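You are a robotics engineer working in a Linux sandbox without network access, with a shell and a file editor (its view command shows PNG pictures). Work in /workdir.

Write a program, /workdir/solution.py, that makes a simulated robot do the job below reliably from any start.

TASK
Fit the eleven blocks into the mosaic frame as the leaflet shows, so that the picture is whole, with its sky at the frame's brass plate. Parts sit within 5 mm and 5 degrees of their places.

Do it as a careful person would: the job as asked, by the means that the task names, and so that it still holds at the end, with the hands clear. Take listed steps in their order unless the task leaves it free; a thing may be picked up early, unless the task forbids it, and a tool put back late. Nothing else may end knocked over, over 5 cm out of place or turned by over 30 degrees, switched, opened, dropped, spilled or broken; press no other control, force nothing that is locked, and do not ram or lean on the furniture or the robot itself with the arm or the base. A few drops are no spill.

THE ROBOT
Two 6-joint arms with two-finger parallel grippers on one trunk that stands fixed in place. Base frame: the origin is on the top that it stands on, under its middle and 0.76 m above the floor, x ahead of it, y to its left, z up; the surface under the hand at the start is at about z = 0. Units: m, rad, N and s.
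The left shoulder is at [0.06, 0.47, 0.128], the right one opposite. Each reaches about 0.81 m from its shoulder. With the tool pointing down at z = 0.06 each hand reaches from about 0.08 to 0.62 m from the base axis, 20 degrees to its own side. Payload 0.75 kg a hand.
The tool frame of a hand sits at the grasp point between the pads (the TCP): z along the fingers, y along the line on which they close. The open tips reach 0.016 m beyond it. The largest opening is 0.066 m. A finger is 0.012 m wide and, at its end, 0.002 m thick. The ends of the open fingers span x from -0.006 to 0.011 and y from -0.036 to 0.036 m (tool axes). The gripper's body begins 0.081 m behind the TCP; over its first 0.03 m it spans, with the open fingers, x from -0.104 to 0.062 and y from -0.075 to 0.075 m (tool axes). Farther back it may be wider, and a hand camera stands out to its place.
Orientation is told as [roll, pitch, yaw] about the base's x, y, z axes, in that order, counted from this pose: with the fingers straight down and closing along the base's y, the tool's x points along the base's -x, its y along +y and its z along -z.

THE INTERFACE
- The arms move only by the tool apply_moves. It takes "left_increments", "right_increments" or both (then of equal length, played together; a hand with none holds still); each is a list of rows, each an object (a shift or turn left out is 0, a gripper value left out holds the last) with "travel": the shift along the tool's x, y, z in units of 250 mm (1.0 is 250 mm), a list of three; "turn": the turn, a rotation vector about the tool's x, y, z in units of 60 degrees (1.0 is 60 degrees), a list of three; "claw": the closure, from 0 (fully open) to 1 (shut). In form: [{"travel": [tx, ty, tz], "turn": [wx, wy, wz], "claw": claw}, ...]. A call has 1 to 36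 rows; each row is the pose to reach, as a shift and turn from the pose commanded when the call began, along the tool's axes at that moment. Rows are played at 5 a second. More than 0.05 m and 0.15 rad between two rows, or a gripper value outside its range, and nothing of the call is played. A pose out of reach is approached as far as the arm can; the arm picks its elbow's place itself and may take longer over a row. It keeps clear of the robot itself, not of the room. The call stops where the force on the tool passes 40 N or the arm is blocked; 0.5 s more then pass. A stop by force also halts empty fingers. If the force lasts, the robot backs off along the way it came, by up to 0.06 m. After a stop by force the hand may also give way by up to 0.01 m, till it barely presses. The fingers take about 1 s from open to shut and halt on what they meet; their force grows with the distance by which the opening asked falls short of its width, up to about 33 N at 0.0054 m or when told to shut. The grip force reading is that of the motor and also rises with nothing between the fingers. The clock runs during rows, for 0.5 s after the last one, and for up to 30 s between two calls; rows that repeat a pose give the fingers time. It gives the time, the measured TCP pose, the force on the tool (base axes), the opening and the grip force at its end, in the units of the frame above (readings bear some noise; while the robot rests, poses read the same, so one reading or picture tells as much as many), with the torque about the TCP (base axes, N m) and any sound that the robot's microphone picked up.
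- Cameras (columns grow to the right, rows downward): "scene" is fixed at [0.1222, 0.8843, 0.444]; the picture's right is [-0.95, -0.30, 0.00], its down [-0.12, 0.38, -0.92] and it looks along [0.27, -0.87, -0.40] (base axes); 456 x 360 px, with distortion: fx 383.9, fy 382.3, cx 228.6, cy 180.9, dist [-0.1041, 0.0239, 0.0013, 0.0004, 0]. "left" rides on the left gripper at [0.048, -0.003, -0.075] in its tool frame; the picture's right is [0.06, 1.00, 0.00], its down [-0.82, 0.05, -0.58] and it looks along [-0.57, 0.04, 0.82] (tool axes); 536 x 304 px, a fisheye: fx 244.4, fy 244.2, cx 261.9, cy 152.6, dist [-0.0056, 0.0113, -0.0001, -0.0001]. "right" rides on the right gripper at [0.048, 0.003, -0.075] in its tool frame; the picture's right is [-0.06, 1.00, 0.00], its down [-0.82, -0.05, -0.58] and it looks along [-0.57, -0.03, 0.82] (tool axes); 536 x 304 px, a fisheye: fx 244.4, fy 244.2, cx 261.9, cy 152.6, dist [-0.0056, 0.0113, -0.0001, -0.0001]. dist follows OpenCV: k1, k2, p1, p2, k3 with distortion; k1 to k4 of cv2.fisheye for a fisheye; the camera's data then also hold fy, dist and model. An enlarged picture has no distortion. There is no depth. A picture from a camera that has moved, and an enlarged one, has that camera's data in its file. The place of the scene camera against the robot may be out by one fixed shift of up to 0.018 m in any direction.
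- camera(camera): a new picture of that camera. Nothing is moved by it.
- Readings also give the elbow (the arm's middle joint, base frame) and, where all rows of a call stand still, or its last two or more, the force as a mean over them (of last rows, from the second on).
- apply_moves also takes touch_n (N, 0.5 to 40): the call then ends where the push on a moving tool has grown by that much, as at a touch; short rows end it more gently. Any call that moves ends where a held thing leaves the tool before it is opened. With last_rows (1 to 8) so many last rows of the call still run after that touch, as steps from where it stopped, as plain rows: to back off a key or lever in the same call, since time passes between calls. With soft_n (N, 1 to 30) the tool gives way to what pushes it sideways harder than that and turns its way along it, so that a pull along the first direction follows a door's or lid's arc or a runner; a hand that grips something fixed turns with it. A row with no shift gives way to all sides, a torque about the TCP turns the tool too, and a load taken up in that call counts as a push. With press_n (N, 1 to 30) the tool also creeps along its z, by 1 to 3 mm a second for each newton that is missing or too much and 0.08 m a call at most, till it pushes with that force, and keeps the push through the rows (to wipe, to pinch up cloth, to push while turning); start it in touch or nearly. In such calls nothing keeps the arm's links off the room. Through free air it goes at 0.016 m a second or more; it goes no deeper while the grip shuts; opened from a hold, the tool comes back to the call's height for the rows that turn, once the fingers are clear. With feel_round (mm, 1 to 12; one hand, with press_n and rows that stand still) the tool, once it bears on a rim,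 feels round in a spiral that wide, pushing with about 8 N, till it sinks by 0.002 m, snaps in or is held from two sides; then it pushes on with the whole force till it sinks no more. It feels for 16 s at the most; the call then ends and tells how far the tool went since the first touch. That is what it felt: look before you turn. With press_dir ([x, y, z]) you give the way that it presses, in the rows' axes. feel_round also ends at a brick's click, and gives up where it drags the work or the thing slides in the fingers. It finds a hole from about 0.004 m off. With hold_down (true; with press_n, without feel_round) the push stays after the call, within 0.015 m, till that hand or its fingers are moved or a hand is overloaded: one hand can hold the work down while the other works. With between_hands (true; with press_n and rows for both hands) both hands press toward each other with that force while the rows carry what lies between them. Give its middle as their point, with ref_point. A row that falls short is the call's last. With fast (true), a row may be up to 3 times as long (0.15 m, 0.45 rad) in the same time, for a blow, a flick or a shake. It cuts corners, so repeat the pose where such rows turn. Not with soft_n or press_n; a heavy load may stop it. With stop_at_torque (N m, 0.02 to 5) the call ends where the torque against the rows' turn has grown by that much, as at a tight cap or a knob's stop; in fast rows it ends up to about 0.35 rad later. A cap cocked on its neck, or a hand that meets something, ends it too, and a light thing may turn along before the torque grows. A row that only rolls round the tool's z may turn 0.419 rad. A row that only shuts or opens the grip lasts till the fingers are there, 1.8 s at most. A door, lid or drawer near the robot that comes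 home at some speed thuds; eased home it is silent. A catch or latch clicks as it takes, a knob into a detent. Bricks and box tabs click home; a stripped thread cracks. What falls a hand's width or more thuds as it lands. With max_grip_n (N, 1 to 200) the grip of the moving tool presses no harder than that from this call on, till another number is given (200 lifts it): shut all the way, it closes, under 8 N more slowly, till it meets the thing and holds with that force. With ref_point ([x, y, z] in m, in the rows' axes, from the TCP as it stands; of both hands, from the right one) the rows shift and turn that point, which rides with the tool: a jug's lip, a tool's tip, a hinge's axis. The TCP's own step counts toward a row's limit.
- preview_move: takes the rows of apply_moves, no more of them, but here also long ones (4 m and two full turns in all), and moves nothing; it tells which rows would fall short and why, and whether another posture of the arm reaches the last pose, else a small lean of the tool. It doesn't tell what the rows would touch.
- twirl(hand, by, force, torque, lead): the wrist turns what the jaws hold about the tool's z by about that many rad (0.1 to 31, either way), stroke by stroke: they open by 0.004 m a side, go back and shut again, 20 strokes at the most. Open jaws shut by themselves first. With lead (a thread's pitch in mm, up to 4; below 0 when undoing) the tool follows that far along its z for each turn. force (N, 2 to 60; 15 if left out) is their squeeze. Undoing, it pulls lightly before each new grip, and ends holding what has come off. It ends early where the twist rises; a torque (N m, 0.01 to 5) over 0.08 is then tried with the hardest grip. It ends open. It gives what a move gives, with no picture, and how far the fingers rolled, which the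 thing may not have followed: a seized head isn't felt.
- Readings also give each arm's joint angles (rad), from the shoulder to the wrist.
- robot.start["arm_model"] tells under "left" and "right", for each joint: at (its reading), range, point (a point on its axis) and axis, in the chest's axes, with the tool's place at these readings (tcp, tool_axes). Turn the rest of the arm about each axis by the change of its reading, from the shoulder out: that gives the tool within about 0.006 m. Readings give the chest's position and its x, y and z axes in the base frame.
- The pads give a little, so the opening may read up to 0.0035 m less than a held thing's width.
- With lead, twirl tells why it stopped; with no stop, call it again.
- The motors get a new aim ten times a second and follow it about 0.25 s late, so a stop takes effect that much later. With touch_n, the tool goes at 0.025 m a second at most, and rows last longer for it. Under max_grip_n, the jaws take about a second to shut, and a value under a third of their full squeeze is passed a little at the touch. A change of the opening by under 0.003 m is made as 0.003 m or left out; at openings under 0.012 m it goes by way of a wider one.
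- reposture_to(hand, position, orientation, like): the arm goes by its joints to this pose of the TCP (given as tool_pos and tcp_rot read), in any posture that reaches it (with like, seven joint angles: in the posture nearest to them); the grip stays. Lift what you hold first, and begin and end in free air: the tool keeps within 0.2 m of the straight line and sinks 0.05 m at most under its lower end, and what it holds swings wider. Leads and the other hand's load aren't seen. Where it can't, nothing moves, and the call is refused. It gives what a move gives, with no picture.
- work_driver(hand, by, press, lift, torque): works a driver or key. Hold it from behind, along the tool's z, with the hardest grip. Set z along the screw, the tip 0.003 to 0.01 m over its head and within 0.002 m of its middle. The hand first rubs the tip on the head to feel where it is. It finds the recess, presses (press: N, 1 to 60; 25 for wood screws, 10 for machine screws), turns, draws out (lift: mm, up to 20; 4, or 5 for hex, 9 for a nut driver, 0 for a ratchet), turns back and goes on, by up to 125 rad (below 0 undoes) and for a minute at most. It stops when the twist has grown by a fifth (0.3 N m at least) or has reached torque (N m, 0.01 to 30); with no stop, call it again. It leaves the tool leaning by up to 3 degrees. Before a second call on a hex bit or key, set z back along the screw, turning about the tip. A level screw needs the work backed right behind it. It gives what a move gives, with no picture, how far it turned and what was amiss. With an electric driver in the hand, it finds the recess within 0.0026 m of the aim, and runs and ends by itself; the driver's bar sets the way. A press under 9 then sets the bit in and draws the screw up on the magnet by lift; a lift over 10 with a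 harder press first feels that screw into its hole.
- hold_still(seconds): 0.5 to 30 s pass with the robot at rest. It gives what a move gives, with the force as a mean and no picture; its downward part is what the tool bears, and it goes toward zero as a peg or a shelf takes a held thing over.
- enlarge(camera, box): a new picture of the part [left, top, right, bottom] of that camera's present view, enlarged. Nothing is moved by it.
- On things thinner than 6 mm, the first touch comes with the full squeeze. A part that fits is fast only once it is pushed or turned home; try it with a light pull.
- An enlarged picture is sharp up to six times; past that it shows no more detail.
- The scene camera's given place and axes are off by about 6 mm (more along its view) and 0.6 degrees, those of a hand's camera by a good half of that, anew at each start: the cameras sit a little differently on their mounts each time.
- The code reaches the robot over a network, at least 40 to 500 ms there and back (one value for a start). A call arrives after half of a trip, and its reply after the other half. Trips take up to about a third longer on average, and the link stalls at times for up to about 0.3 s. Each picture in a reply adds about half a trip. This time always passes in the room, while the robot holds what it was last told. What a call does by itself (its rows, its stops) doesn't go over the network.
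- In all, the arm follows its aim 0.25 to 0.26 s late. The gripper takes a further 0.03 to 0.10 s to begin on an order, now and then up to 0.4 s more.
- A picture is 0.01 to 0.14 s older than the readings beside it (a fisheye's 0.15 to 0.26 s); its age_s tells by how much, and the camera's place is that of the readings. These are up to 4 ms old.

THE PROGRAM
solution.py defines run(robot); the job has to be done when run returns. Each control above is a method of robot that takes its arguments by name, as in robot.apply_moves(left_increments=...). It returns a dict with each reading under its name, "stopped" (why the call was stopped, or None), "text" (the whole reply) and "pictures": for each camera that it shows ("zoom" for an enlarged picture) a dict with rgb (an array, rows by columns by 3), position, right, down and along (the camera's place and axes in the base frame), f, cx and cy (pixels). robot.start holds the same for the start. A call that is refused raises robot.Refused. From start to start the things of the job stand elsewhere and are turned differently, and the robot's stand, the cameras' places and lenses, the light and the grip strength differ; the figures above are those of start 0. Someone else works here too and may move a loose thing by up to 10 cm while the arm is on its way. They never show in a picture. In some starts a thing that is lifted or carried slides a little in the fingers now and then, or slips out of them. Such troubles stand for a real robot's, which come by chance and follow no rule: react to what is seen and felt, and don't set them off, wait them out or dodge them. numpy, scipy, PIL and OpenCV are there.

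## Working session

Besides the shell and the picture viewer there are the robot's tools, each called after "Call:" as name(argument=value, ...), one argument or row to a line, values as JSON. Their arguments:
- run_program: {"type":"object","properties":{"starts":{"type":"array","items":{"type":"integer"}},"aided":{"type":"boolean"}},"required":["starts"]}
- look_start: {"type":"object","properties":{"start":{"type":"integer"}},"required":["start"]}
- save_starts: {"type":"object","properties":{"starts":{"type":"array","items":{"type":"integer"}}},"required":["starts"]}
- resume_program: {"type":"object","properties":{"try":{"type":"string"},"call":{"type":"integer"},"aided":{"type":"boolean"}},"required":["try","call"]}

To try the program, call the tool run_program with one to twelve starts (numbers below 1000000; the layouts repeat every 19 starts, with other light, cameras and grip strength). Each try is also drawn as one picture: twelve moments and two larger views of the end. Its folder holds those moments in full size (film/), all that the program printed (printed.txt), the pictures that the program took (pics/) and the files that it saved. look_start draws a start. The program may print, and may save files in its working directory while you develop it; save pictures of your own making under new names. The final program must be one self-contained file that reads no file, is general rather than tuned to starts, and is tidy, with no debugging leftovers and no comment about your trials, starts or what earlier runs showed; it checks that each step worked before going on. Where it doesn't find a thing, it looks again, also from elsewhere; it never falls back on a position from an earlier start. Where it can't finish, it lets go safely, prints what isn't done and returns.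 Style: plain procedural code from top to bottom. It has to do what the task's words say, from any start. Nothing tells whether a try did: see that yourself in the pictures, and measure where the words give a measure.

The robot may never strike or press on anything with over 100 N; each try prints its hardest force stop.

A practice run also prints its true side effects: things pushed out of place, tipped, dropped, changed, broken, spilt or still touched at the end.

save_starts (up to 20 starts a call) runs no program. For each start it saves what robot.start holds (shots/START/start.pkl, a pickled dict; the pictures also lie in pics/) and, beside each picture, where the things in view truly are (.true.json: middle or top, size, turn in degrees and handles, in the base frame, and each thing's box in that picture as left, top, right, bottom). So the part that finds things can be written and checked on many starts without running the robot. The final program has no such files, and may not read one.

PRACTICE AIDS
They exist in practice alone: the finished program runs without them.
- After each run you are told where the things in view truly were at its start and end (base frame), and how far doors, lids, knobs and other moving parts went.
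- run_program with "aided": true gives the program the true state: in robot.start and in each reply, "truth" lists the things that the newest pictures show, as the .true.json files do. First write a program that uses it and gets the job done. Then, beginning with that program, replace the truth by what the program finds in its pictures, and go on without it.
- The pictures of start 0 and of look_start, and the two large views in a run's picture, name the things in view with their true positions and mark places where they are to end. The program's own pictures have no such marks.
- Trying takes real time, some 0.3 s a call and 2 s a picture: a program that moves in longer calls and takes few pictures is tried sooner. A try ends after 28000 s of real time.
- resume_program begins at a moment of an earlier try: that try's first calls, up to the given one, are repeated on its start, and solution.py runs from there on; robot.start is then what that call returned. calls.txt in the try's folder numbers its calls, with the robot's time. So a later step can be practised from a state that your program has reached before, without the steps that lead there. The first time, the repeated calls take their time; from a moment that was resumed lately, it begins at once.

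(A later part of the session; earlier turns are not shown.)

```bash
cd /workdir; cat src/a_geometry.py src/e_look.py
```

```text
"""Fit the eleven blocks of the mosaic into its frame.

Poses are 4 x 4 matrices in metres. The room's axes lie on the table under the
frame's middle, x away from the robot and z up. The mosaic's axes have the same
origin, x to the picture's right (east) and y toward its sky (north). A block's
axes are the mosaic's, moved to the middle of the block's top face.
"""
from collections import Counter
from types import SimpleNamespace

import cv2
import numpy as np
from scipy.optimize import minimize
from scipy.spatial.transform import Rotation

# ---------------------------------------------------------------- the mosaic

TILING = np.array([list(row) for row in (
    "SShmckk",
    "SShmcck",
    "TNNmPPk",
    "TTNZPPB",
    "TNNZZPB",
    "LLLLZBB")])
# In the order of the leaflet's steps.
NAMES = {"S": "square", "h": "short", "m": "middling", "c": "corner", "T": "tee", "k": "hook",
         "P": "thick", "N": "notched", "Z": "zigzag", "L": "long", "B": "boot"}
MM = 0.001
CELL = 28 * MM
INSET = 0.5 * MM
THICK = 20 * MM
BOARD_Z = 9 * MM
FLOOR_Z = 21 * MM
RIM_Z = 30.6 * MM
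SEAT_Z = FLOOR_Z + THICK


def rot(vector):
    return cv2.Rodrigues(np.asarray(vector, float))[0]


def rotvec(matrix):
    return Rotation.from_matrix(matrix[:3, :3]).as_rotvec()


def pose(place=(0, 0, 0), turn=(0, 0, 0)):
    """A pose from a place and a rotation vector or matrix."""
    result = np.eye(4)
    result[:3, :3] = turn if np.ndim(turn) == 2 else rot(turn)
    result[:3, 3] = place
    return result


def inv(frame):
    return pose(-frame[:3, :3].T @ frame[:3, 3], frame[:3, :3].T)


def carry(frame, points):
    return np.asarray(points) @ frame[:3, :3].T + frame[:3, 3]


def shifted(frame, shift):
    return pose(shift) @ frame


def nudged(frame, step):
    """The pose after a shift and a turn about its own origin, both along the outer axes."""
    return pose(frame[:3, 3] + step[:3], rot(step[3:]) @ frame[:3, :3])


def gap(start, end):
    """The step that nudges one pose onto another."""
    return np.r_[end[:3, 3] - start[:3, 3], rotvec(end[:3, :3] @ start[:3, :3].T)]


def yaw_of(frame):
    return np.arctan2(frame[1, 0] - frame[0, 1], frame[0, 0] + frame[1, 1])


def tilt_of(frame):
    return np.arccos(np.clip(frame[2, 2], -1, 1))


def levelled(frame, z=None):
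    return pose([*frame[:2, 3], frame[2, 3] if z is None else z], [0, 0, yaw_of(frame)])


def at_height(points, z):
    return np.c_[points, np.full(len(points), z)]


def home(key):
    """The block's place in the mosaic's axes."""
    rows, columns = np.nonzero(TILING == key)
    return pose([((columns.min() + columns.max()) / 2 - 3) * CELL,
                 (2.5 - (rows.min() + rows.max()) / 2) * CELL, SEAT_Z])


def cells(key):
    """The middles of the block's cells in its own axes."""
    rows, columns = np.nonzero(TILING == key)
    return np.c_[columns - 3, 2.5 - rows] * CELL - home(key)[:2, 3]


def outline(key, inset=INSET):
    """The block's corners, anticlockwise, in its own axes."""
    filled, following = np.pad(TILING == key, 1), {}
    for r, c in zip(*np.nonzero(filled)):
        for beside, start, end in (((r - 1, c), (c, r - 1), (c - 1, r - 1)), ((r + 1, c), (c - 1, r), (c, r)),
                                   ((r, c - 1), (c - 1, r - 1), (c - 1, r)), ((r, c + 1), (c, r), (c, r - 1))):
            if not filled[beside]:
                following[start] = end
    path = [min(following)]
    while following[path[-1]] != path[0]:
        path.append(following[path[-1]])
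    path = (np.array(path) - [3.5, 3]) * [1, -1]
    before, after = path - np.roll(path, 1, 0), np.roll(path, -1, 0) - path
    inward = (before + after)[:, ::-1] * [-1, 1]
    return (path * CELL + inset * inward - home(key)[:2, 3])[(before * after).sum(1) == 0]


def walk(polygon, step):
    """Evenly spaced points round a polygon, and its direction at each."""
    sides = np.roll(polygon, -1, 0) - polygon
    lengths = np.linalg.norm(sides, axis=1)
    ends = np.r_[0, np.cumsum(lengths)]
    along = np.arange(step / 2, ends[-1], step)
    side = np.searchsorted(ends, along) - 1
    ways = sides[side] / lengths[side, None]
    return polygon[side] + ways * (along - ends[side])[:, None], ways


def middle_spots(key):
    """The middles of the block's cells and the spots halfway between them, the nearest to its middle first."""
    spots = np.array([(a + b) / 2 for i, a in enumerate(cells(key)) for b in cells(key)[i:]
                      if np.linalg.norm(a - b) < 1.1 * CELL])
    return spots[np.argsort(np.linalg.norm(spots - cells(key).mean(0), axis=1))]


def tipped(way, angle):
    """The turn that dips a level direction, given as x and y, by this angle."""
    return rot(angle * np.array([-way[1], way[0], 0]) / np.hypot(*way[:2]))


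def attitudes(key):
    """The turns after which the block can rest on the table with its print aside or down."""
    hull = outline(key)[cv2.convexHull(np.float32(outline(key) / MM), returnPoints=False)[:, 0]]
    sides = np.roll(hull, -1, 0) - hull
    feet = ((cells(key).mean(0) - hull) * sides).sum(1) / (sides ** 2).sum(1)
    return [tipped([y, -x], np.pi / 2) for x, y in sides[abs(feet - 0.5) < 0.55]] + [tipped([1, 0], np.pi)]


def rectangle(x0, x1, y0, y1):
    return np.array([[x0, y0], [x1, y0], [x1, y1], [x0, y1]], float)


# ---------------------------------------------------------------- looking

SURE, LIKELY, POSSIBLE = 0.7, 0.6, 0.5
SEATED_SLACK = np.array([0.001, 0.001, 0.0002, 0.003, 0.003, 0.02])
LEVEL_SLACK = np.array([0.005, 0.005, 0.005, 0.004, 0.004, 0.1])
HELD_SLACK = np.array([0.003, 0.003, 0.003, 0.02, 0.02, 0.03])


def take_view(job, arm):
    """An enlarged picture from the hand, without the fingers and what lies outside the camera's own picture."""
    lens = job.robot.start["pictures"][arm.name]
    rows = len(lens["rgb"])
    box = [int(lens["cx"] - 165), 0, int(lens["cx"] + 165), rows]
    picture = job.robot.enlarge(camera=arm.name, box=box)["pictures"]["zoom"]
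    arm.joints = inverse(arm, read_camera(picture) @ inv(arm.told_mount))
    view = new_view(picture, tool_of(job, arm) @ arm.mount)
    hide_fingers(view, arm.mount, arm.width)
    v, u = (np.indices(view.hidden.shape) - view.centre[::-1, None, None]) / view.f
    slant = np.hypot(u, v) + 1e-9
    view.hidden[np.abs(lens["cy"] + lens["f"] * np.arctan(slant) * v / slant - rows / 2) > rows / 2] = 1
    job.calls += 1; view.entry = dict(tag="view", call=job.calls, hand=arm.name, picture=picture, camera=view.camera, mount=arm.mount, width=arm.width, joints=arm.joints, offsets=arm.offsets, room=job.room, held=arm.held, hold=arm.hold, blocks=dict(job.blocks), seated=list(job.seated), truth=job.truth(), found={}); job.log.append(view.entry)  #D
    return view


def viewpoint(target, angles, back):
    return pose(target, Rotation.from_euler("xyz", angles).as_matrix() @ DOWN) @ pose([0, 0, -back])


def covers_of(job, key):
    return {other: job.blocks[other] for other in job.blocks if other != key}


def sight_frame(job, arm, view, reaches=(0.004, 0.012)):
    """Find the camera's place from the frame and the blocks in it, and theirs in turn; tells whether it could."""
    covers = {key: job.blocks[key] for key in job.blocks if key not in job.seated}
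    if arm.held:
        covers[arm.held] = tool_of(job, arm) @ arm.hold
    places = dict({key: levelled(job.blocks[key], SEAT_Z) for key in job.seated}, frame=job.mosaic)
    slacks = dict({key: SEATED_SLACK for key in job.seated}, frame=FIXED)
    results = []
    for reach in reaches:
        pixels = reach * view.f / (1.2 * (view.camera[2, 3] - SEAT_Z))
        results.append(fit(view, places, slacks, np.r_[np.geomspace(max(pixels, 6), 3, 6), 2.5],
                           reach * np.array([0.7, 0.7, 0.7, 3, 3, 3]), covers=covers))
        if results[-1].agreement > SURE:
            break
    result = max(results, key=lambda each: each.agreement)
    say(job, "   frame", *["%.2f" % r.agreement for r in results], round(result.support["frame"][BORDER], 2), round(result.share["frame"], 2), mm(np.diag(result.doubt) ** 0.5), "moved", mm(gap(tool_of(job, arm), result.camera @ inv(arm.mount)))); view.entry["frame_fit"] = result  #D
    if result.agreement < POSSIBLE:
        return False
    view.camera = result.camera
    learn(job, arm, result.camera @ inv(arm.mount), result.doubt)
    for key in list(job.seated):
        if result.share[key] > 0.25 and result.support[key][PRINT] > POSSIBLE:
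            job.blocks[key] = result.places[key]
        elif result.share[key] > 0.6 and max(result.support[key]) < 0.2:
            say(job, "SETBACK", "(%s is gone)" % key)  #D
            forget(job, key)
    return True


def park(job, arm):
    if np.abs(arm.joints - parked(arm)).max() > 0.1:
        go(job, arm, tool_of(job, arm, parked(arm)), None if arm.held else WIDEST)


def make_way(job, arm):
    park(job, job.arms[1 - job.arms.index(arm)])


def look_at(job, arm, target, back):
    """A view of a spot from as nearly above as the arm can get, or None."""
    make_way(job, arm)
    scene, load = scenery(job, job.blocks), finger_points(WIDEST)
    leans = sorted(np.mgrid[-2:3, -2:3].reshape(2, -1).T * 0.22, key=np.linalg.norm)
    for roll, pitch in leans:
        goal = viewpoint(target, [roll, pitch, 0], back)
        joints = posture(job, arm, goal)
        if (joints is not None and (margins(joints) > [0.015, 0.1, 0.18, 0.3, 0.1, 0.1]).all()
                and min(room_for(job, arm, scene, joints, load)) > 0.015):
            go(job, arm, goal, WIDEST)
            return take_view(job, arm)
    return None


def seek_frame(job, arm):
    """Look for the frame from one spot after another, and the first time for the camera's place on the hand."""
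    for x, y in ((-0.07, 0), (-0.12, 0), (-0.07, 0.12), (-0.07, -0.12), (0, 0), (-0.17, 0.1 * arm.side), (-0.05, 0)):
        view = look_at(job, arm, [x, y, FLOOR_Z], 0.2)
        if view is None:
            continue
        mount = find_mount(view, arm.mount, arm.width) if arm.mount is arm.told_mount else None
        if mount is not None:
            say(job, "mount", arm.name, mm(gap(arm.mount, mount)))  #D
            view.camera, arm.mount = tool_of(job, arm) @ mount, mount
            hide_fingers(view, mount, arm.width)
        frame = find_frame(view, np.array([x + 0.07, y, RIM_Z]), 0.25)
        if frame is not None and arm.mount is not arm.told_mount:
            return frame
    raise Setback("the %s camera did not find the frame and its own fingers" % arm.name)


def calibrate(job, arm):
    """Find the frame, and from views of it the errors of the arm's joints."""
    frame = seek_frame(job, arm)
    job.mosaic = pose(turn=[0, 0, np.round(yaw_of(frame) / (np.pi / 2)) * np.pi / 2])
    learn(job, arm, job.mosaic @ inv(frame) @ tool_of(job, arm), np.diag([0.002] * 3 + [0.007] * 3) ** 2)
    seen = 0
    for x, y, roll, yaw in ((-0.06, 0.05, 0, -1.5), (-0.05, 0, -0.45, 0.9), (0.02, 0.17, 0.2, -1.7)):
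        goal = viewpoint([x, y * arm.side, FLOOR_Z], [roll * arm.side, 0, yaw * arm.side], 0.11)
        if route(job, arm, scenery(job, job.blocks), tool_of(job, arm), goal, finger_points(WIDEST)):
            go(job, arm, goal)
            seen += sight_frame(job, arm, take_view(job, arm), (0.012, 0.025))
    say(job, "calibrated", arm.name, seen, mm(arm.offsets), mm(gap(np.eye(4), job.room)))  #D
    return seen > 0


def trace_frame(job):
    """Look for the frame anew and, if it has been moved, note its new place and that of the blocks in it."""
    frame = levelled(seek_frame(job, next(arm for arm in job.arms if not arm.held)), 0)
    if np.linalg.norm(gap(job.mosaic, frame) * [1, 1, 0, 0, 0, 0.1]) > 0.008:
        say(job, "SETBACK", "(frame moved)", mm(gap(job.mosaic, frame)))  #D
        for key in job.seated:
            job.blocks[key] = frame @ inv(job.mosaic) @ job.blocks[key]
        job.mosaic = frame


def prefer_level(view, key, found, starts, covers):
    """Glare can feign a tilt: gives a level place and its score instead of those found, if it is nearly as good."""
    level = max((track_block(view, key, levelled(start), LEVEL_SLACK, 0.003, covers) for start in starts),
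                key=lambda each: each[1])
    return level if level[1] > found[1] - 0.035 else found


def is_free(job, key, place):
    """Whether nothing else is known to be at this place of the block."""
    scene = scenery(job, covers_of(job, key))
    return distance(carry(place, at_height(CELLS[key], -0.003)), np.vstack([scene.low, scene.tall])) > 0


def search(job, keys, near=None):
    """Look over the table, from the given place outward, till these blocks are found; tells whether they are.

    A doubtful find gets a closer look, and stands only if no view gives a better one.
    """
    spots = [(x, y, 0.21) for y in (-0.3, 0.3) for x in (-0.07, 0.05)] + [(-0.19, -0.3, 0.21), (0.14, -0.27, 0.28)]
    spots += [(x, y, 0.21) for y in (0.3, -0.1, 0.1, -0.42, 0.42) for x in (-0.2, -0.11, -0.01, 0.08)]
    if near is not None:
        spots = [(near[0] + x, near[1], 0.2) for x in (-0.02, -0.11, 0.06)] + sorted(
            spots, key=lambda spot: np.hypot(spot[0] - near[0], spot[1] - near[1]))
    scores, doubtful = {key: POSSIBLE for key in keys if key not in job.blocks}, {}
    for count, (x, y, back) in enumerate(spots):
        wanted = [key for key in scores if scores[key] < (SURE if count < 5 and near is None else LIKELY)]
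        if not wanted:
            break
        arm = job.arms[int(carry(job.room, [x, y, 0])[1] < 0)]
        view = look_at(job, arm, [x, y, 0.03], back)
        for key in wanted if view else ():
            for level in (0.028,) if near is None else (0.028, 0.055):
                place, score = find_block(view, key, np.array([x + 0.04, y, level]), 0.22)
                if score > max(scores[key], LIKELY):
                    job.blocks[key], scores[key] = prefer_level(view, key, (place, score), [place], {})[0], score
                    say(job, "found", key, round(score, 2), "off", job.off(key, job.blocks[key])); view.entry["found"][key] = job.blocks[key]  #D
                elif score > scores[key] and is_free(job, key, place):
                    doubtful[key], scores[key] = place, score
                    spots.insert(max(count + 1, 4), (place[0, 3] - 0.02, place[1, 3], 0.15))
                    say(job, "doubtful", key, round(score, 2), "off", job.off(key, place))  #D
                if scores[key] > SURE:
                    break
    job.blocks.update({key: place for key, place in doubtful.items() if key not in job.blocks and is_free(job, key, place)})
    return all(key in job.blocks for key in keys)


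def locate(job, view, key, reach):
    """A block's place near the one noted, and its score."""
    before, covers = job.blocks[key], covers_of(job, key)
    found = track_block(view, key, before, reach=reach, covers=covers)
    if found[1] < SURE:
        found = max(found, find_block(view, key, before[:3, 3], 0.12), key=lambda each: each[1])
    return prefer_level(view, key, found, [found[0], before], covers)


def sight_block(job, arm, key, reach):
    """Look at a block near the hand and note where it and those beside it are now; tells how far it seems moved."""
    view, before = take_view(job, arm), job.blocks[key]
    if np.abs(carry(inv(job.mosaic), before[:3, 3])[:2]).max() < 0.11:
        sight_frame(job, arm, view)
    place, score = locate(job, view, key, reach)
    say(job, "  sight", key, round(score, 2), "moved", mm(gap(before, place)), "off", job.off(key, place)); view.entry["found"][key] = place  #D
    if score < POSSIBLE:
        forget(job, key)
        raise Setback("the %s block is not where it was" % NAMES[key])
    job.blocks[key] = place
    for other, was in covers_of(job, key).items():
        if other not in job.seated and np.linalg.norm(gap(was, place)[:3]) < 0.13:
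            now, score = track_block(view, other, was, reach=max(reach, 0.006), covers=covers_of(job, other))
            if score > SURE:
                job.blocks[other] = now
                view.entry["found"][other] = now  #D
    return np.abs(gap(before, place)[:3]).max()


def forget(job, key):
    job.lost[key] = job.blocks.pop(key)[:3, 3]
    job.seated = [other for other in job.seated if other != key]


def inspect(job, keys):
    """Look at these blocks in the frame from above, with the hand that is nearer."""
    x, y, _ = np.mean([job.blocks[key][:3, 3] for key in keys], 0)
    arm = job.arms[int(carry(job.room, [x, y, 0])[1] < 0)]
    view = look_at(job, arm, [x / 2 - 0.05, y / 2, SEAT_Z], 0.11)
    job.seated = [key for key in job.seated if key not in keys]
    if view is None or not sight_frame(job, arm, view, (0.004, 0.012, 0.025)):
        trace_frame(job)
        raise Setback("the frame is not where it was")
    for key in keys:
        job.blocks[key], score = locate(job, view, key, 0.005)
        say(job, "  inspect", key, round(score, 2), "off", job.off(key, job.blocks[key])); view.entry["found"][key] = job.blocks[key]  #D
        if score < POSSIBLE:
            forget(job, key)


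def sight_load(job, arm):
    """Look at the held block and note how it sits between the fingers now; gives the view."""
    key, view, tool = arm.held, take_view(job, arm), tool_of(job, arm)
    place, score = track_block(view, key, tool @ arm.hold, HELD_SLACK, 0.003)
    if score < SURE:
        place, score = max([(place, score)] + [
            track_block(view, key, tool @ pose(TIP, [0, pitch, 0]) @ pose([0, 0, 0.003] - TIP) @ arm.hold, reach=0.008)
            for pitch in (0, -0.2, 0.2, -0.45, 0.45)], key=lambda found: found[1])
    say(job, "   load", key, round(score, 2), "width", arm.width, "slid", mm(gap(arm.hold, inv(tool) @ place)), "off", job.off(key, place)); view.entry["found"][key] = place  #D
    if score < POSSIBLE or arm.width < 0.02:
        raise Setback("the %s block is not seen in the hand" % NAMES[key])
    arm.hold = inv(tool) @ place
    return view
```

```bash
cd /workdir; cat src/f_plan.py
```

```text
# ---------------------------------------------------------------- choosing a grip

DEPTH = 8.5 * MM
PLAY = 6 * MM  # how far the fingers open to let go
HOVER = 0.036
TILTED = 0.25


def spans(spots, x):
    """The stretches of cells that the line at x crosses, as their middles and lengths."""
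    ys = np.sort(spots[np.abs(spots[:, 0] - x) < CELL / 2, 1])
    runs = np.split(ys, np.nonzero(np.diff(ys) > 1.5 * CELL)[0] + 1)
    return {(round(run.mean(), 5), len(run)) for run in runs if len(run)}


def grips(key):
    """Ways to hold the block by two opposite sides, with the tool's pose in the block's axes."""
    result = []
    for quarter in range(4):
        turn = rot([0, 0, quarter * np.pi / 2])
        spots = CELLS[key] @ turn[:2, :2]
        for x in np.arange(spots[:, 0].min() - 0.007, spots[:, 0].max() + 0.008, 0.007):
            for y, count in sorted(spans(spots, x - 0.006) & spans(spots, x + 0.006)):
                for pitch in np.radians([0, -15, 15, -28, 28, -40, 38]) if count < 3 else ():
                    width, lever = count * CELL - 2 * INSET, abs(x - spots[:, 0].mean())
                    tip = pose(turn @ [x, y, 0.004 * abs(pitch) - DEPTH], turn @ rot([0, pitch, 0]) @ DOWN)
                    cost = 20 * lever + 8 * abs(y - spots[:, 1].mean()) + (3.5 if pitch < 0 else 2.5) * pitch ** 2
                    result.append(SimpleNamespace(tool=tip @ pose(-TIP), width=width, cost=cost,
                                                  opening=min(width + 0.015, WIDEST)))
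    return result


def strain(job, arm, scene, tools, extra, least):
    """A cost for passing through these poses that grows near joint limits and obstacles; infinite if impossible."""
    postures = [posture(job, arm, tool) for tool in tools]
    if any(joints is None for joints in postures) or np.ptp(postures, axis=0).max() > 1:
        return np.inf
    cost = 0
    for joints in postures:
        body, fingers = room_for(job, arm, scene, joints, extra)
        if body < 0 or fingers < least:
            return np.inf
        margin = margins(joints)
        cost = max(cost, 60 * max(0.012 - body, 0) + 150 * max(3 * least - fingers, 0)
                   + 3 * max(0.35 - margin[2], 0) + 8 * max(0.1 - margin.min(), 0))
    return cost


def pick_cost(job, arm, scene, place, grip, least=0.0017):
    tool = place @ grip.tool
    tools = [tool @ pose([0, 0, -back]) for back in (0, 0.02, 0.05)] + [shifted(tool, [0, 0, 0.025])]
    return strain(job, arm, scene, tools, finger_points(grip.opening), least)


def seat_cost(job, arm, scene, key, grip):
    """Fingers that must stop on a neighbour's top and let the block fall the last bit cost extra."""
    tool = job.mosaic @ home(key) @ grip.tool
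    for rise in (0, 0.003, DEPTH + 0.003):
        tools = [shifted(tool, [0, 0, z]) for z in (rise, HOVER)]
        cost = strain(job, arm, scene, tools, finger_points(grip.width + PLAY + 0.003), 0.0003)
        if cost < np.inf:
            break
    return cost + 100 * rise


def can_seat(job, arm):
    """Whether the hand can bring its block home as it holds it now."""
    tool = job.mosaic @ home(arm.held) @ inv(arm.hold)
    postures = [posture(job, arm, shifted(tool, [0, 0, z])) for z in (0.005, HOVER)]
    return all(joints is not None and room_for(job, arm, scenery(job, job.blocks), joints, TIP[None])[0] > -0.004
               for joints in postures)


def stages(job, key, scene, ends):
    """Free, level places on the board and on the table, those nearest to the given ones first."""
    places, corners = [], block_points(key)
    corners = corners[corners[:, 2] == 0]
    for x, y, yaw in np.mgrid[-0.24:0.07:0.03, -0.36:0.37:0.06, 0:6.28:np.pi / 6].reshape(3, -1).T:
        place = pose([x, y, THICK + BOARD_Z * (x > -0.12)], [0, 0, yaw])
        top = carry(place, corners)
        if (x < -0.12 or top[:, 0].min() > -0.12) and distance(top, np.vstack([scene.low, scene.tall])) > 0.0195:
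            places.append(place)
    return sorted(places, key=lambda place: sum(np.linalg.norm(gap(end, place) * [1, 1, 1, 0, 0, 0.04]) for end in ends))


def can_carry(job, arm, scene, key, grip, goal):
    """Whether clear ways lead to the block and from there to over the goal."""
    tool = job.blocks[key] @ grip.tool
    return bool(route(job, arm, scenery(job, job.blocks), tool_of(job, arm), tool @ pose([0, 0, -0.05]),
                      finger_points(WIDEST))
                and route(job, arm, scene, shifted(tool, [0, 0, 0.025]), shifted(goal @ grip.tool, [0, 0, HOVER]),
                          load_of(key, inv(grip.tool), grip.width)))


def best_of_each_kind(options):
    """Of the possible options, the cheapest for each arm and each attitude of the hand, cheapest first."""
    kinds = {}
    for cost, arm, grip in sorted(options, key=lambda option: option[0]):
        if cost < np.inf:
            kinds.setdefault((arm.name, *grip.tool[:3, :3].round(2).ravel()), (cost, arm, grip))
    return list(kinds.values())


def cheapest(job, scene, place, options):
    """The option that costs least when the block is to be gripped at this place as well."""
    best = (np.inf, None, None)
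    for cost, arm, grip in options:
        if cost < best[0]:
            best = min(best, (cost + pick_cost(job, arm, scene, place, grip), arm, grip), key=lambda option: option[0])
    return best


def plan(job, key):
    """The arm, the grip and, if the block must be put down and taken anew on its way, the place for that."""
    place, everything, rest = job.blocks[key], scenery(job, job.blocks), scenery(job, covers_of(job, key))
    takes, seats, plans = [], [], []
    for grip in grips(key):
        for arm in job.arms:
            failures = sum(other == key and np.abs(tool - grip.tool).max() < 0.1 for other, tool in job.tried)
            taking = grip.cost + pick_cost(job, arm, everything, place, grip) + 0.6 * failures
            seating = seat_cost(job, arm, rest, key, grip)
            takes.append((taking, arm, grip))
            seats.append((grip.cost + seating, arm, grip))
            plans.append((taking + seating, arm, grip, None))
    takes, seats = best_of_each_kind(takes), best_of_each_kind(seats)
    plans = [option for option in plans if option[0] < np.inf]
    if takes and seats and all(option[0] > takes[0][0] + seats[0][0] + 1.5 for option in plans):
        staged = []
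        for stage in stages(job, key, rest, [place, job.mosaic @ home(key)]):
            there = scenery(job, dict(job.blocks, **{key: stage}))
            onward = cheapest(job, there, stage, seats)[0]
            cost, arm, grip = cheapest(job, there, stage, takes if onward < np.inf else [])
            staged += [(cost + onward + 1.5, arm, grip, stage)] if arm else []
            if len(staged) > 30:
                break
        plans += staged
    for cost, arm, grip, stage in sorted(plans, key=lambda option: round(option[0], 1))[:25]:
        if can_carry(job, arm, rest, key, grip, job.mosaic @ home(key) if stage is None else stage):
            say(job, "plan", key, arm.name, "cost", round(cost, 2), "at", mm(carry(grip.tool, TIP)), "width", round(grip.width, 3), "yaw", round(np.degrees(yaw_of(grip.tool @ pose(turn=DOWN)))), "pitch", round(np.degrees(np.arcsin(grip.tool[2, 0]))), "stage", None if stage is None else mm(gap(np.eye(4), stage)))  #D
            return arm, grip, stage
    return None


# ---------------------------------------------------------------- choosing a stroke

def trace(job, key, move):
    """The postures along a stroke's path, as far as the hand has room, and the shift that they make.

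    The pads hold the better the steeper and the harder they bear, so the hand straightens up and presses as it goes.
    """
    arm, scene, postures, made, lean = move.arm, scenery(job, covers_of(job, key)), [], np.zeros(3), move.lean
    corners = [np.zeros(3), *move.path]
    shifts = [shift for a, b in zip(corners, corners[1:]) for shift in np.linspace(a, b, int(np.linalg.norm(b - a) / 0.002) + 2)]
    for count, shift in enumerate(shifts):
        press = min(0.006 + 0.0015 * count, 0.013)
        for less, needed in ((0.03 * np.sign(lean) * (abs(lean) > 0.3 and count > 0), 0.004), (0, -0.004)):
            tool = shifted(move.tool @ pose(move.contact, [0, lean - less - move.lean, 0]) @ pose(-move.contact), shift)
            touching, pressing = posture(job, arm, tool), posture(job, arm, shifted(tool, [0, 0, -press]))
            if (touching is not None and pressing is not None
                    and (room_for(job, arm, scene, touching, finger_points(0)) > np.array([needed, -0.004])).all()):
                postures, made, lean = postures + [pressing], shift, lean - less
                break
        else:
            break
    return (postures, made) if np.linalg.norm(made) >= min(move.least, np.linalg.norm(corners[-1])) else (None, None)


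def stroke(job, key, spots, path, least=0.02):
    """How the closed fingertips can lie on one of these spots of the block's top and draw it along a path, or None.

    The hand must have room to go at least the given length of it. Only the pads
    hold by friction, so it leans only about the line on which the fingers close.
    """
    place, scene, fingers, options = job.blocks[key], scenery(job, covers_of(job, key)), finger_points(0), []
    beginning = path[0] * min(1, 0.02 / np.linalg.norm(path[0]))
    for lean, toward in [(sign * lean, toward) for lean in (0, 12, 20, 28, 34, 40, 45, 50, 55) for sign in (1, -1)
                         for toward in range(0, 360, 10) if lean or sign > 0]:
        turn = Rotation.from_euler("yz", [lean, toward], degrees=True).as_matrix() @ DOWN
        contact = TIP - [0.005 * np.sign(np.round(turn[:, 0] @ place[:3, 2], 1)), 0, 0]
        top_in_view = turn @ [0.32, 0, -0.95] @ place[:3, 2] > 0.45
        for rank, spot in enumerate(spots if top_in_view else ()):
            tool = pose(carry(place, [*spot, 0]), turn) @ pose(-contact)
            tools = [tool, tool @ pose([0, 0, -0.05]), shifted(tool, [0, 0, 0.01]), shifted(tool, beginning)]
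            for arm in job.arms:
                cost = abs(lean) / 40 + 0.1 * rank
                if all(cost < option.cost + 0.3 for option in options):
                    cost += strain(job, arm, scene, tools, fingers, -0.0012)
                    if cost < np.inf and posture(job, arm, shifted(tool, [0, 0, -0.013])) is not None:
                        options.append(SimpleNamespace(cost=cost, arm=arm, tool=tool, spot=np.r_[spot, 0], path=path,
                                                       least=least, contact=contact, lean=np.radians(lean)))
    for move in sorted(options, key=lambda option: option.cost)[:20]:
        if trace(job, key, move)[0] and route(job, move.arm, scenery(job, job.blocks), tool_of(job, move.arm),
                                              move.tool @ pose([0, 0, -0.05]), finger_points(WIDEST)):
            say(job, "stroke", key, move.arm.name, "cost", round(move.cost, 2), "spot", mm(move.spot), "shift", mm(path), "axis", move.tool[:3, 2].round(2), "x", move.tool[:3, 0].round(2))  #D
            return move
    return None


def can_grip(job, key, place, others, most):
    """Whether the block can be gripped at this place, among these others, at a cost under most."""
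    scene = scenery(job, dict(others, **{key: place}))
    return any(pick_cost(job, arm, scene, place, grip) < most
               for grip in sorted(grips(key), key=lambda grip: grip.cost) for arm in job.arms)


def draw_along(job, key, way, shift):
    """A stroke that shifts the block, or None.

    A tilted block is first pressed flat, from near its upper edge, and then has to go well away from where it fell.
    """
    place, spots, ahead = job.blocks[key], SPOTS[key][:5], way @ job.blocks[key][:3, :2]
    if tilt_of(place) < TILTED:
        return stroke(job, key, [*spots - 0.004 * ahead, *spots], [shift])
    uphill = place[2, :2] / np.sin(tilt_of(place))
    spots = spots[(spots - spots[0]) @ ahead < 0.012] + 0.006 * uphill
    flatten = np.r_[0.012 * place[:2, :2] @ uphill, shift[2] - 0.006 * np.sin(tilt_of(place))]
    return stroke(job, key, spots, [flatten, flatten + shift * [1, 1, 0]], 0.05)


def way_out(job, key):
    """A stroke along the shortest free way that takes the block to where it can be gripped, or None."""
    place = job.blocks[key]
    rim = carry(levelled(place), at_height(walk(outline(key), 0.005)[0], -0.012))
    angles = np.arctan2(-place[1, 3] / 4, -0.04 - place[0, 3]) + 0.4 * np.array([0, 1, -1, 2, -2, 3, -3, 4, -4, 6, -6, 8])
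    ways = at_height(np.c_[np.cos(angles), np.sin(angles)], 0)
    tilted = tilt_of(place) > TILTED
    if tilted:  # drawn straight up its slope, it would roll over
        ways = ways[np.abs(ways @ place[:3, 2]) < 0.8 * np.sin(tilt_of(place))]
    for others in (covers_of(job, key), {other: job.blocks[other] for other in job.seated}):
        scene = scenery(job, others)
        solids = np.vstack([scene.low, scene.tall])
        least = min(distance(rim, solids), 0.002) - 0.001
        for length in (0.06,) if tilted else (0.035, 0.055, 0.08, 0.11):
            for way in ways:
                if all(distance(rim + part * way, solids) > least for part in np.linspace(0, length, 11)):
                    goal = resting(job, key, levelled(shifted(place, length * way), place[2, 3] + 0.006))
                    useful = tilted or can_grip(job, key, goal, others, 0.6)
                    move = useful and draw_along(job, key, way, gap(place, goal)[:3])
                    if move:
                        return move
    return None


def resting(job, key, place):
    """The place lowered till the block meets something."""
    points, solids = block_points(key), scenery(job, covers_of(job, key)).low
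    drop = next((z for z in np.arange(0, 0.3, MM) if distance(carry(place, points) - [0, 0, z], solids) < -0.0015), 0)
    return shifted(place, [0, 0, -max(drop - 0.002, 0)])
```

```bash
cd /workdir; cat src/g_task.py
```

```text
# ---------------------------------------------------------------- handling the blocks

# Where each block is pushed once it is in, east and north of its place in millimetres. That lies
# beyond what it then touches, so the blocks close up and those to come have all the room there is.
SNUG = {"S": (-4, 4), "h": (-5, 4), "m": (-6, 4), "c": (-7, -2), "T": (-4, -2), "k": (4, 4),
        "P": (5, 5), "N": (-5, 5), "Z": (0, 5), "L": (2, 5), "B": (-4, 4)}
# The blocks that go in between two others, with the one to their west and the one to their east.
BETWEEN = {"P": "mk", "N": "Tm", "Z": "NP"}


def pick(job, arm, key, grip):
    """Close in on the block, looking twice on the way, take it and lift it."""
    make_way(job, arm)
    go(job, arm, job.blocks[key] @ grip.tool @ pose([0, 0, -0.05]), grip.opening)
    for back, reach in ((DEPTH + 0.007, 0.012), (0, 0.003)):
        moved = sight_block(job, arm, key, reach)
        scene, tool = scenery(job, job.blocks), job.blocks[key] @ grip.tool
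        if moved > reach + 0.002 or pick_cost(job, arm, scene, job.blocks[key], grip, 0.0005) == np.inf:
            raise Setback("the %s block lies differently than was thought" % NAMES[key])
        if back:
            straight(job, arm, tool @ pose([0, 0, -back]))
    job.tried.append((key, grip.tool))
    leeway = np.clip(distance(carry(tool, finger_points(grip.opening)), scene.low) / 3, 0.0008, 0.0015)
    settle(job, arm, tool @ pose([0, 0, -DEPTH - 0.004]), TIP, leeway, 3)
    inch(job, arm, tool @ pose([0, 0, -0.004]), TIP, leeway)
    settle(job, arm, tool, TIP, leeway)
    say(job, "  at grip", mm(gap(tool @ pose(TIP), tool_of(job, arm) @ pose(TIP))))  #D
    if miss(job, arm, tool, TIP)[1] > 0.003:
        raise Setback("the fingers did not get down beside the %s block" % NAMES[key])
    set_fingers(job, arm, 0)
    if abs(arm.width - grip.width + 0.0015) > 0.004:
        set_fingers(job, arm, grip.opening)
        raise Setback("the fingers missed the %s block" % NAMES[key])
    arm.held, arm.hold = key, inv(tool_of(job, arm)) @ job.blocks.pop(key)
    arm.hold[1, 3] -= carry(arm.hold @ grip.tool, TIP)[1]
    straight(job, arm, shifted(tool, [0, 0, 0.025]))
    sight_load(job, arm)
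    job.tried.pop()


def withdraw(job, arm, key, reach):
    """Lift the hand off the block and see where the block has come to lie."""
    above = shifted(tool_of(job, arm), [0, 0, 0.025])
    inch(job, arm, shifted(above, [0, 0, -0.013]), TIP, 0.001)
    straight(job, arm, above, rest=0)
    back = above @ pose([0, 0, -0.02])
    clear = strain(job, arm, scenery(job, job.blocks), [back], finger_points(WIDEST), 0.002) < np.inf
    straight(job, arm, back if clear else above, opening=WIDEST, rest=5 if arm.width < 0.02 else 3)
    sight_block(job, arm, key, reach)


def let_go(job, arm):
    """Stop pushing, open the fingers a little and withdraw."""
    key = arm.held
    job.blocks[key], arm.held = resting(job, key, tool_of(job, arm) @ arm.hold), None
    arm.way = np.zeros(6)
    play(job, arm, [arm.joints - lag(arm, arm.joints, arm.way)] * 3, min(arm.width + PLAY + 0.002, WIDEST))
    withdraw(job, arm, key, 0.006)


def drag(job, key, move):
    """Press the closed fingertips lightly on the block's top and draw it along."""
    arm, before = move.arm, carry(job.blocks[key], move.spot)
    make_way(job, arm)
    go(job, arm, move.tool @ pose([0, 0, -0.05]), WIDEST)
    moved = sight_block(job, arm, key, 0.012)
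    tool = move.tool = shifted(move.tool, carry(job.blocks[key], move.spot) - before)
    postures, made = trace(job, key, move)
    if moved > 0.014 or not postures:
        raise Setback("the %s block lies differently than was thought" % NAMES[key])
    set_fingers(job, arm, 0)
    straight(job, arm, shifted(tool, [0, 0, 0.008]))
    settle(job, arm, shifted(tool, [0, 0, 0.005]), TIP, 0.0015, 2)
    follow(job, arm, np.linspace(arm.joints, postures[0], 4)[1:])
    say(job, "  pressed", mm(gap(tool @ pose(TIP), tool_of(job, arm) @ pose(TIP))), job.reply[arm.name + "_wrist_force"])  #D
    follow(job, arm, postures[1:])
    say(job, "  dragged", mm(made), mm(gap(tool @ pose(TIP), tool_of(job, arm) @ pose(TIP))), job.reply[arm.name + "_wrist_force"])  #D
    if np.linalg.norm(made) > 0.02:
        job.blocks[key] = shifted(job.blocks[key], made)
    withdraw(job, arm, key, 0.012)


def foot_of(arm):
    return carry(arm.hold, [0, 0, -THICK])


def set_down(job, arm, place):
    go(job, arm, shifted(place, [0, 0, HOVER]) @ inv(arm.hold))
    sight_load(job, arm)
    straight(job, arm, shifted(place, [0, 0, 0.007]) @ inv(arm.hold))
    sink(job, arm, place @ inv(arm.hold), foot_of(arm), 0.004, 0)
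    let_go(job, arm)


def put_aside(job, arm):
    """Set the held block down on the nearest free place, else where it is."""
    key, tool, scene = arm.held, tool_of(job, arm), scenery(job, job.blocks)
    grip = SimpleNamespace(tool=inv(arm.hold), opening=min(arm.width + 0.015, WIDEST))
    for stage in stages(job, key, scene, [tool @ arm.hold]):
        if pick_cost(job, arm, scene, stage, grip) < 0.5 and route(
                job, arm, scene, tool, shifted(stage @ grip.tool, [0, 0, HOVER]), load_of(key, arm.hold, arm.width)):
            set_down(job, arm, stage)
            return
    set_down(job, arm, resting(job, key, tool @ arm.hold))


# ---------------------------------------------------------------- fitting a block

def near_home(job, key, east, north, up, yaw=0):
    """The block's pose in the room when it is this far from its place."""
    return job.mosaic @ home(key) @ pose([east, north, up], [0, 0, yaw])


def offset(job, key):
    """How far the block lies from its place: east, north, up and turns about these."""
    return gap(home(key), inv(job.mosaic) @ job.blocks[key])


def inward_of(key):
    """The way, east and north, that leads the block away from the rims that it lies against."""
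    rows, columns = np.nonzero(TILING == key)
    return np.array([int(0 in columns) - int(6 in columns), int(5 in rows) - int(0 in rows)])


def entry(job, key):
    """East, north and yaw at which the block best passes between its neighbours, its room there and the tightest way."""
    solids = np.vstack([boxes(GROUND)] + [block_boxes(other, job.blocks[other]) for other in job.seated])
    points = at_height(np.vstack([outline(key), walk(outline(key), 0.003)[0]]), -THICK / 2)
    liked = np.r_[3.5 * inward_of(key), 0]

    def room(shift):
        return distances(carry(near_home(job, key, *shift[:2] * MM, 0, shift[2] / 50), points), solids) / MM

    best = minimize(lambda shift: np.exp(-room(shift) / 0.7).sum() + 0.03 * ((shift - liked) ** 2 * [1, 1, 4]).sum(),
                    np.zeros(3), method="Powell").x
    tightest = min(np.eye(3)[:2], key=lambda way: max(room(best + 1.5 * way).min(), room(best - 1.5 * way).min()))
    return best * [MM, MM, 1 / 50], room(best).min() * MM, tightest


def sight_both(job, arm):
    """Look at the held block and the frame; gives the height of the block's highest corner over the floor."""
    job.frame_seen = sight_frame(job, arm, sight_load(job, arm))
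    if not job.frame_seen: say(job, "SETBACK", "(frame not seen)")  #D
    say(job, "   NOW", mm(gap(home(arm.held) @ pose([0, 0, -THICK]), inv(job.mosaic) @ tool_of(job, arm) @ arm.hold @ pose([0, 0, -THICK]))), "off", job.off(arm.held, tool_of(job, arm) @ arm.hold))  #D
    return carry(tool_of(job, arm) @ arm.hold, at_height(outline(arm.held), -THICK))[:, 2].max() - FLOOR_Z


def pass_neighbours(job, arm, attempt):
    """Lower the held block's foot between the blocks that lie in the frame; gives east, north and yaw."""
    key = arm.held
    for height in (0.005, None):
        sight_both(job, arm)
        if height and not job.frame_seen and attempt == 0:
            trace_frame(job)
            raise Setback("the frame is not where it was")
        shift, room, tightest = entry(job, key)
        leeway = np.clip(room / 2, 0.0007, 0.002)
        say(job, "  entry", mm(shift), "room", mm(room), tightest)  #D
        shift[:2] += 0.0007 * (attempt > 1) * np.array([np.cos(2.4 * attempt), np.sin(2.4 * attempt)])
        tool = near_home(job, key, *shift[:2], THICK, shift[2]) @ inv(arm.hold)
        if height:
            settle(job, arm, raised(arm, tool, height), foot_of(arm), max(leeway, 0.001))
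    if not sink(job, arm, tool, foot_of(arm), leeway, 0.005):
        say(job, "  rub")  #D
        rub = [near_home(job, key, *(shift + tightest * size * MM)[:2], THICK - 0.005, shift[2]) @ inv(arm.hold)
               for size in (0, 2.5, -2.5, 3.5, -3.5, 0)]
        follow(job, arm, line(job, arm, rub, 0.002) or [arm.joints])
    if sight_both(job, arm) > THICK - 0.0015 and room < 0.01:
        raise Setback("the %s block caught on a neighbour" % NAMES[key])
    return shift


def pass_rim(job, arm, attempt, east, north, yaw):
    """Push the held block clear of the rim, which is lower, and take it down as far as the fingers can go."""
    key, inward = arm.held, inward_of(arm.held)
    east, north = np.where(inward, np.maximum((2.5 + min(attempt, 3) / 2) * MM, inward * [east, north]) * inward, [east, north])
    tool = near_home(job, key, east, north, RIM_Z - FLOOR_Z, 0 if inward.any() else yaw) @ inv(arm.hold)
    fingers, scene = carry(inv(arm.hold), finger_points(arm.width + PLAY + 0.003)), scenery(job, job.blocks)
    rise = next((z for z in np.arange(0.002, 0.012, 0.0005)
                 if distance(carry(near_home(job, key, 0, 0, z), fingers), scene.low) > 0), 0.012)
    say(job, "  rise", mm(rise))  #D
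    sink(job, arm, tool, foot_of(arm), 0.0015, RIM_Z - FLOOR_Z - rise)
    if sight_both(job, arm) > max(rise + 0.004, 0.008):
        raise Setback("the %s block caught on the rim" % NAMES[key])
    return rise


def insert(job, arm):
    key = arm.held
    attempt, job.attempts[key] = job.attempts[key], job.attempts[key] + 1
    go(job, arm, near_home(job, key, 0, 0, HOVER) @ inv(arm.hold))
    rise = pass_rim(job, arm, attempt, *pass_neighbours(job, arm, attempt))
    settle(job, arm, near_home(job, key, *np.array(SNUG[key]) * MM, rise) @ inv(arm.hold), foot_of(arm), 0.0015, 3)
    let_go(job, arm)


def make_room(job, key):
    """If the two blocks that this one goes between lie close, draw one of them aside; tells whether it did."""
    if key not in BETWEEN or job.shoves[key] > job.attempts[key] // 2 + 1:
        return False
    cells = [CELLS[other][np.argmin(np.linalg.norm(CELLS[other] + gap(home(key), home(other))[:2], axis=1))]
             for other in BETWEEN[key]]
    west, east = (offset(job, other)[0] - offset(job, other)[5] * cell[1] for other, cell in zip(BETWEEN[key], cells))
    say(job, "  between", mm(west), mm(east))  #D
    if east - west > 0.0015:
        return False
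    job.shoves[key] += 1
    which = int(east + west < 0)
    shift = job.mosaic[:3, 0] * ((0.008 - east) if which else (-0.008 - west))
    move = stroke(job, BETWEEN[key][which], [cells[which]], [shift])
    if move:
        drag(job, BETWEEN[key][which], move)
    return bool(move)


def is_seated(job, key):
    off, top = offset(job, key), carry(job.blocks[key], at_height(outline(key), 0))[:, 2].max()
    if np.hypot(*off[:2]) < 0.05 and key not in job.seated: say(job, "SEAT", key, mm(off), mm(top - SEAT_Z))  #D
    return np.hypot(*off[:2]) < 0.007 and abs(off[5]) < 0.08 and top < SEAT_Z + 0.0035


def is_nearly_seated(job, key):
    off = offset(job, key)
    return np.hypot(*off[:2]) < 0.014 and abs(off[5]) < 0.2 and off[2] < 0.013


def press_home(job, key):
    """A stroke that presses on the block where it stands highest and draws it to its place, or None."""
    spots = sorted(SPOTS[key], key=lambda spot: -round(carry(job.blocks[key], [*spot, 0])[2] / 0.004))
    shift = np.r_[0.004 * inward_of(key) - offset(job, key)[:2], -max(offset(job, key)[2], 0) / 2]
    return stroke(job, key, spots[:3], [job.mosaic[:3, :3] @ shift])


# ---------------------------------------------------------------- the job

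def draw_out(job, key):
    """If the furniture keeps the fingers from the block, draw it into the open; tells whether no more is to be done."""
    if not search(job, [key], job.lost.get(key)) or can_grip(job, key, job.blocks[key], {}, np.inf):
        return True
    move = way_out(job, key)
    if move:
        drag(job, key, move)
    return move is None


def carry_on(job, arm, key):
    """Go on with the block that a hand still holds: try again to fit it, or put it down to take it anew."""
    sight_load(job, arm)
    if arm.held == key and job.attempts[key] % 4 < 3 and can_seat(job, arm):
        insert(job, arm)
    else:
        job.attempts[arm.held] += 1
        put_aside(job, arm)


def move_on(job, key):
    """Fit a loose block, or do what has to come first: make room for it, draw it along or put it somewhere handier."""
    nearly = is_nearly_seated(job, key)
    if not nearly and make_room(job, key):
        return
    job.presses[key] += nearly
    steps = None if nearly and job.presses[key] % 3 else plan(job, key)
    if steps is None:
        move = press_home(job, key) if nearly else way_out(job, key)
        if move is None:
            forget(job, key)
            raise Setback("the %s block can be neither gripped nor drawn" % NAMES[key])
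        drag(job, key, move)
        return
    arm, grip, stage = steps
    pick(job, arm, key, grip)
    if stage is not None:
        set_down(job, arm, stage)
    elif can_seat(job, arm):
        insert(job, arm)


def waiting(job):
    return [key for key in NAMES if key not in job.seated]


def advance(job, key):
    """Take the block that is due one step on; tells whether it is due no longer."""
    for arm in job.arms:
        if arm.held:
            carry_on(job, arm, key)
            return False
    if not search(job, [key], job.lost.get(key)):
        raise Setback("the %s block was not found" % NAMES[key])
    if is_nearly_seated(job, key) and not is_seated(job, key):
        inspect(job, [key])
    if key in job.blocks and is_seated(job, key):
        job.seated.append(key)
    elif key in job.blocks and waiting(job)[0] == key:
        move_on(job, key)
    return waiting(job)[:1] != [key]


def check_whole(job):
    """Look over the finished picture, one half with each hand; only blocks that lie flat in place stay seated."""
    keys = sorted(job.seated, key=lambda key: job.blocks[key][1, 3])
    for half in (keys[:6], keys[6:]):
        half = [key for key in half if key in job.blocks]
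        inspect(job, half)
        job.seated += [key for key in half if key in job.blocks and is_seated(job, key)]
    return not waiting(job)


def stand_by(job):
    """Bring both hands to their own sides, where their moves begin."""
    for arm in job.arms:
        reposture(job, arm, parked(arm))
    return True


def clear_hand(job, arm):
    if arm.held:
        put_aside(job, arm)
    park(job, arm)
    return True


def recover(job):
    """After a setback, get the hands clear and note a block that has left them."""
    for arm in job.arms:
        tool = tool_of(job, arm)
        back_off(job, arm)
        if arm.held and arm.width < 0.02:
            job.lost[arm.held], arm.held = (tool @ arm.hold)[:3, 3], None


def persist(job, tries, step, *subject):
    """Repeat a step till it tells that it is done, recovering from whatever goes wrong; tells whether it got done."""
    for _ in range(tries):
        try:
            if job.shaken:
                recover(job)
            job.shaken = False
            if step(job, *subject):
                return True
        except Exception as trouble:
            say(job, "SETBACK", trouble if isinstance(trouble, Setback) else __import__("traceback").format_exc())  #D
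            job.shaken, job.trouble = True, str(trouble)
    return False


def assemble(job):
    """Do the job; tells whether the picture was seen to be whole."""
    if not persist(job, 2, stand_by):
        return False
    for arm in job.arms:
        if not persist(job, 3, calibrate, arm):
            return False
    persist(job, 2, search, list(NAMES))
    for key in NAMES:
        persist(job, 6, draw_out, key)
    for _ in range(4 * len(NAMES)):
        if not waiting(job):
            if persist(job, 1, check_whole):
                return True
        elif not persist(job, 16, advance, waiting(job)[0]):
            return False
    return False


def run(robot):
    job = SimpleNamespace(
        robot=robot, arms=[new_arm(robot.start, "left", 1), new_arm(robot.start, "right", -1)],
        room=pose([0.33, -0.04, 0]), mosaic=np.eye(4), frame_seen=False,
        doubt=np.diag([0.1, 0.1, 0.001, 0.001, 0.001, 0.02] + ([0.04] * 5 + [0.06]) * 2) ** 2,
        blocks={}, seated=[], lost={}, tried=[], attempts=Counter(), shoves=Counter(), presses=Counter(),
        shaken=False, trouble="none")
    debug(job)  #D
    whole = assemble(job)
    for arm in job.arms:
        if not persist(job, 3, clear_hand, arm):
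            print("Not done: the %s hand is not clear." % arm.name)
    if whole:
        print("The picture is whole.")
    else:
        print("Not done: the picture was not seen whole. Blocks not in place: %s. Last trouble: %s."
              % (", ".join(NAMES[key] for key in waiting(job)) or "none", job.trouble))
    say(job, "END", "".join(job.seated), worst(job)); pickle.dump(job.log, open("log.pkl", "wb"))  #D
```

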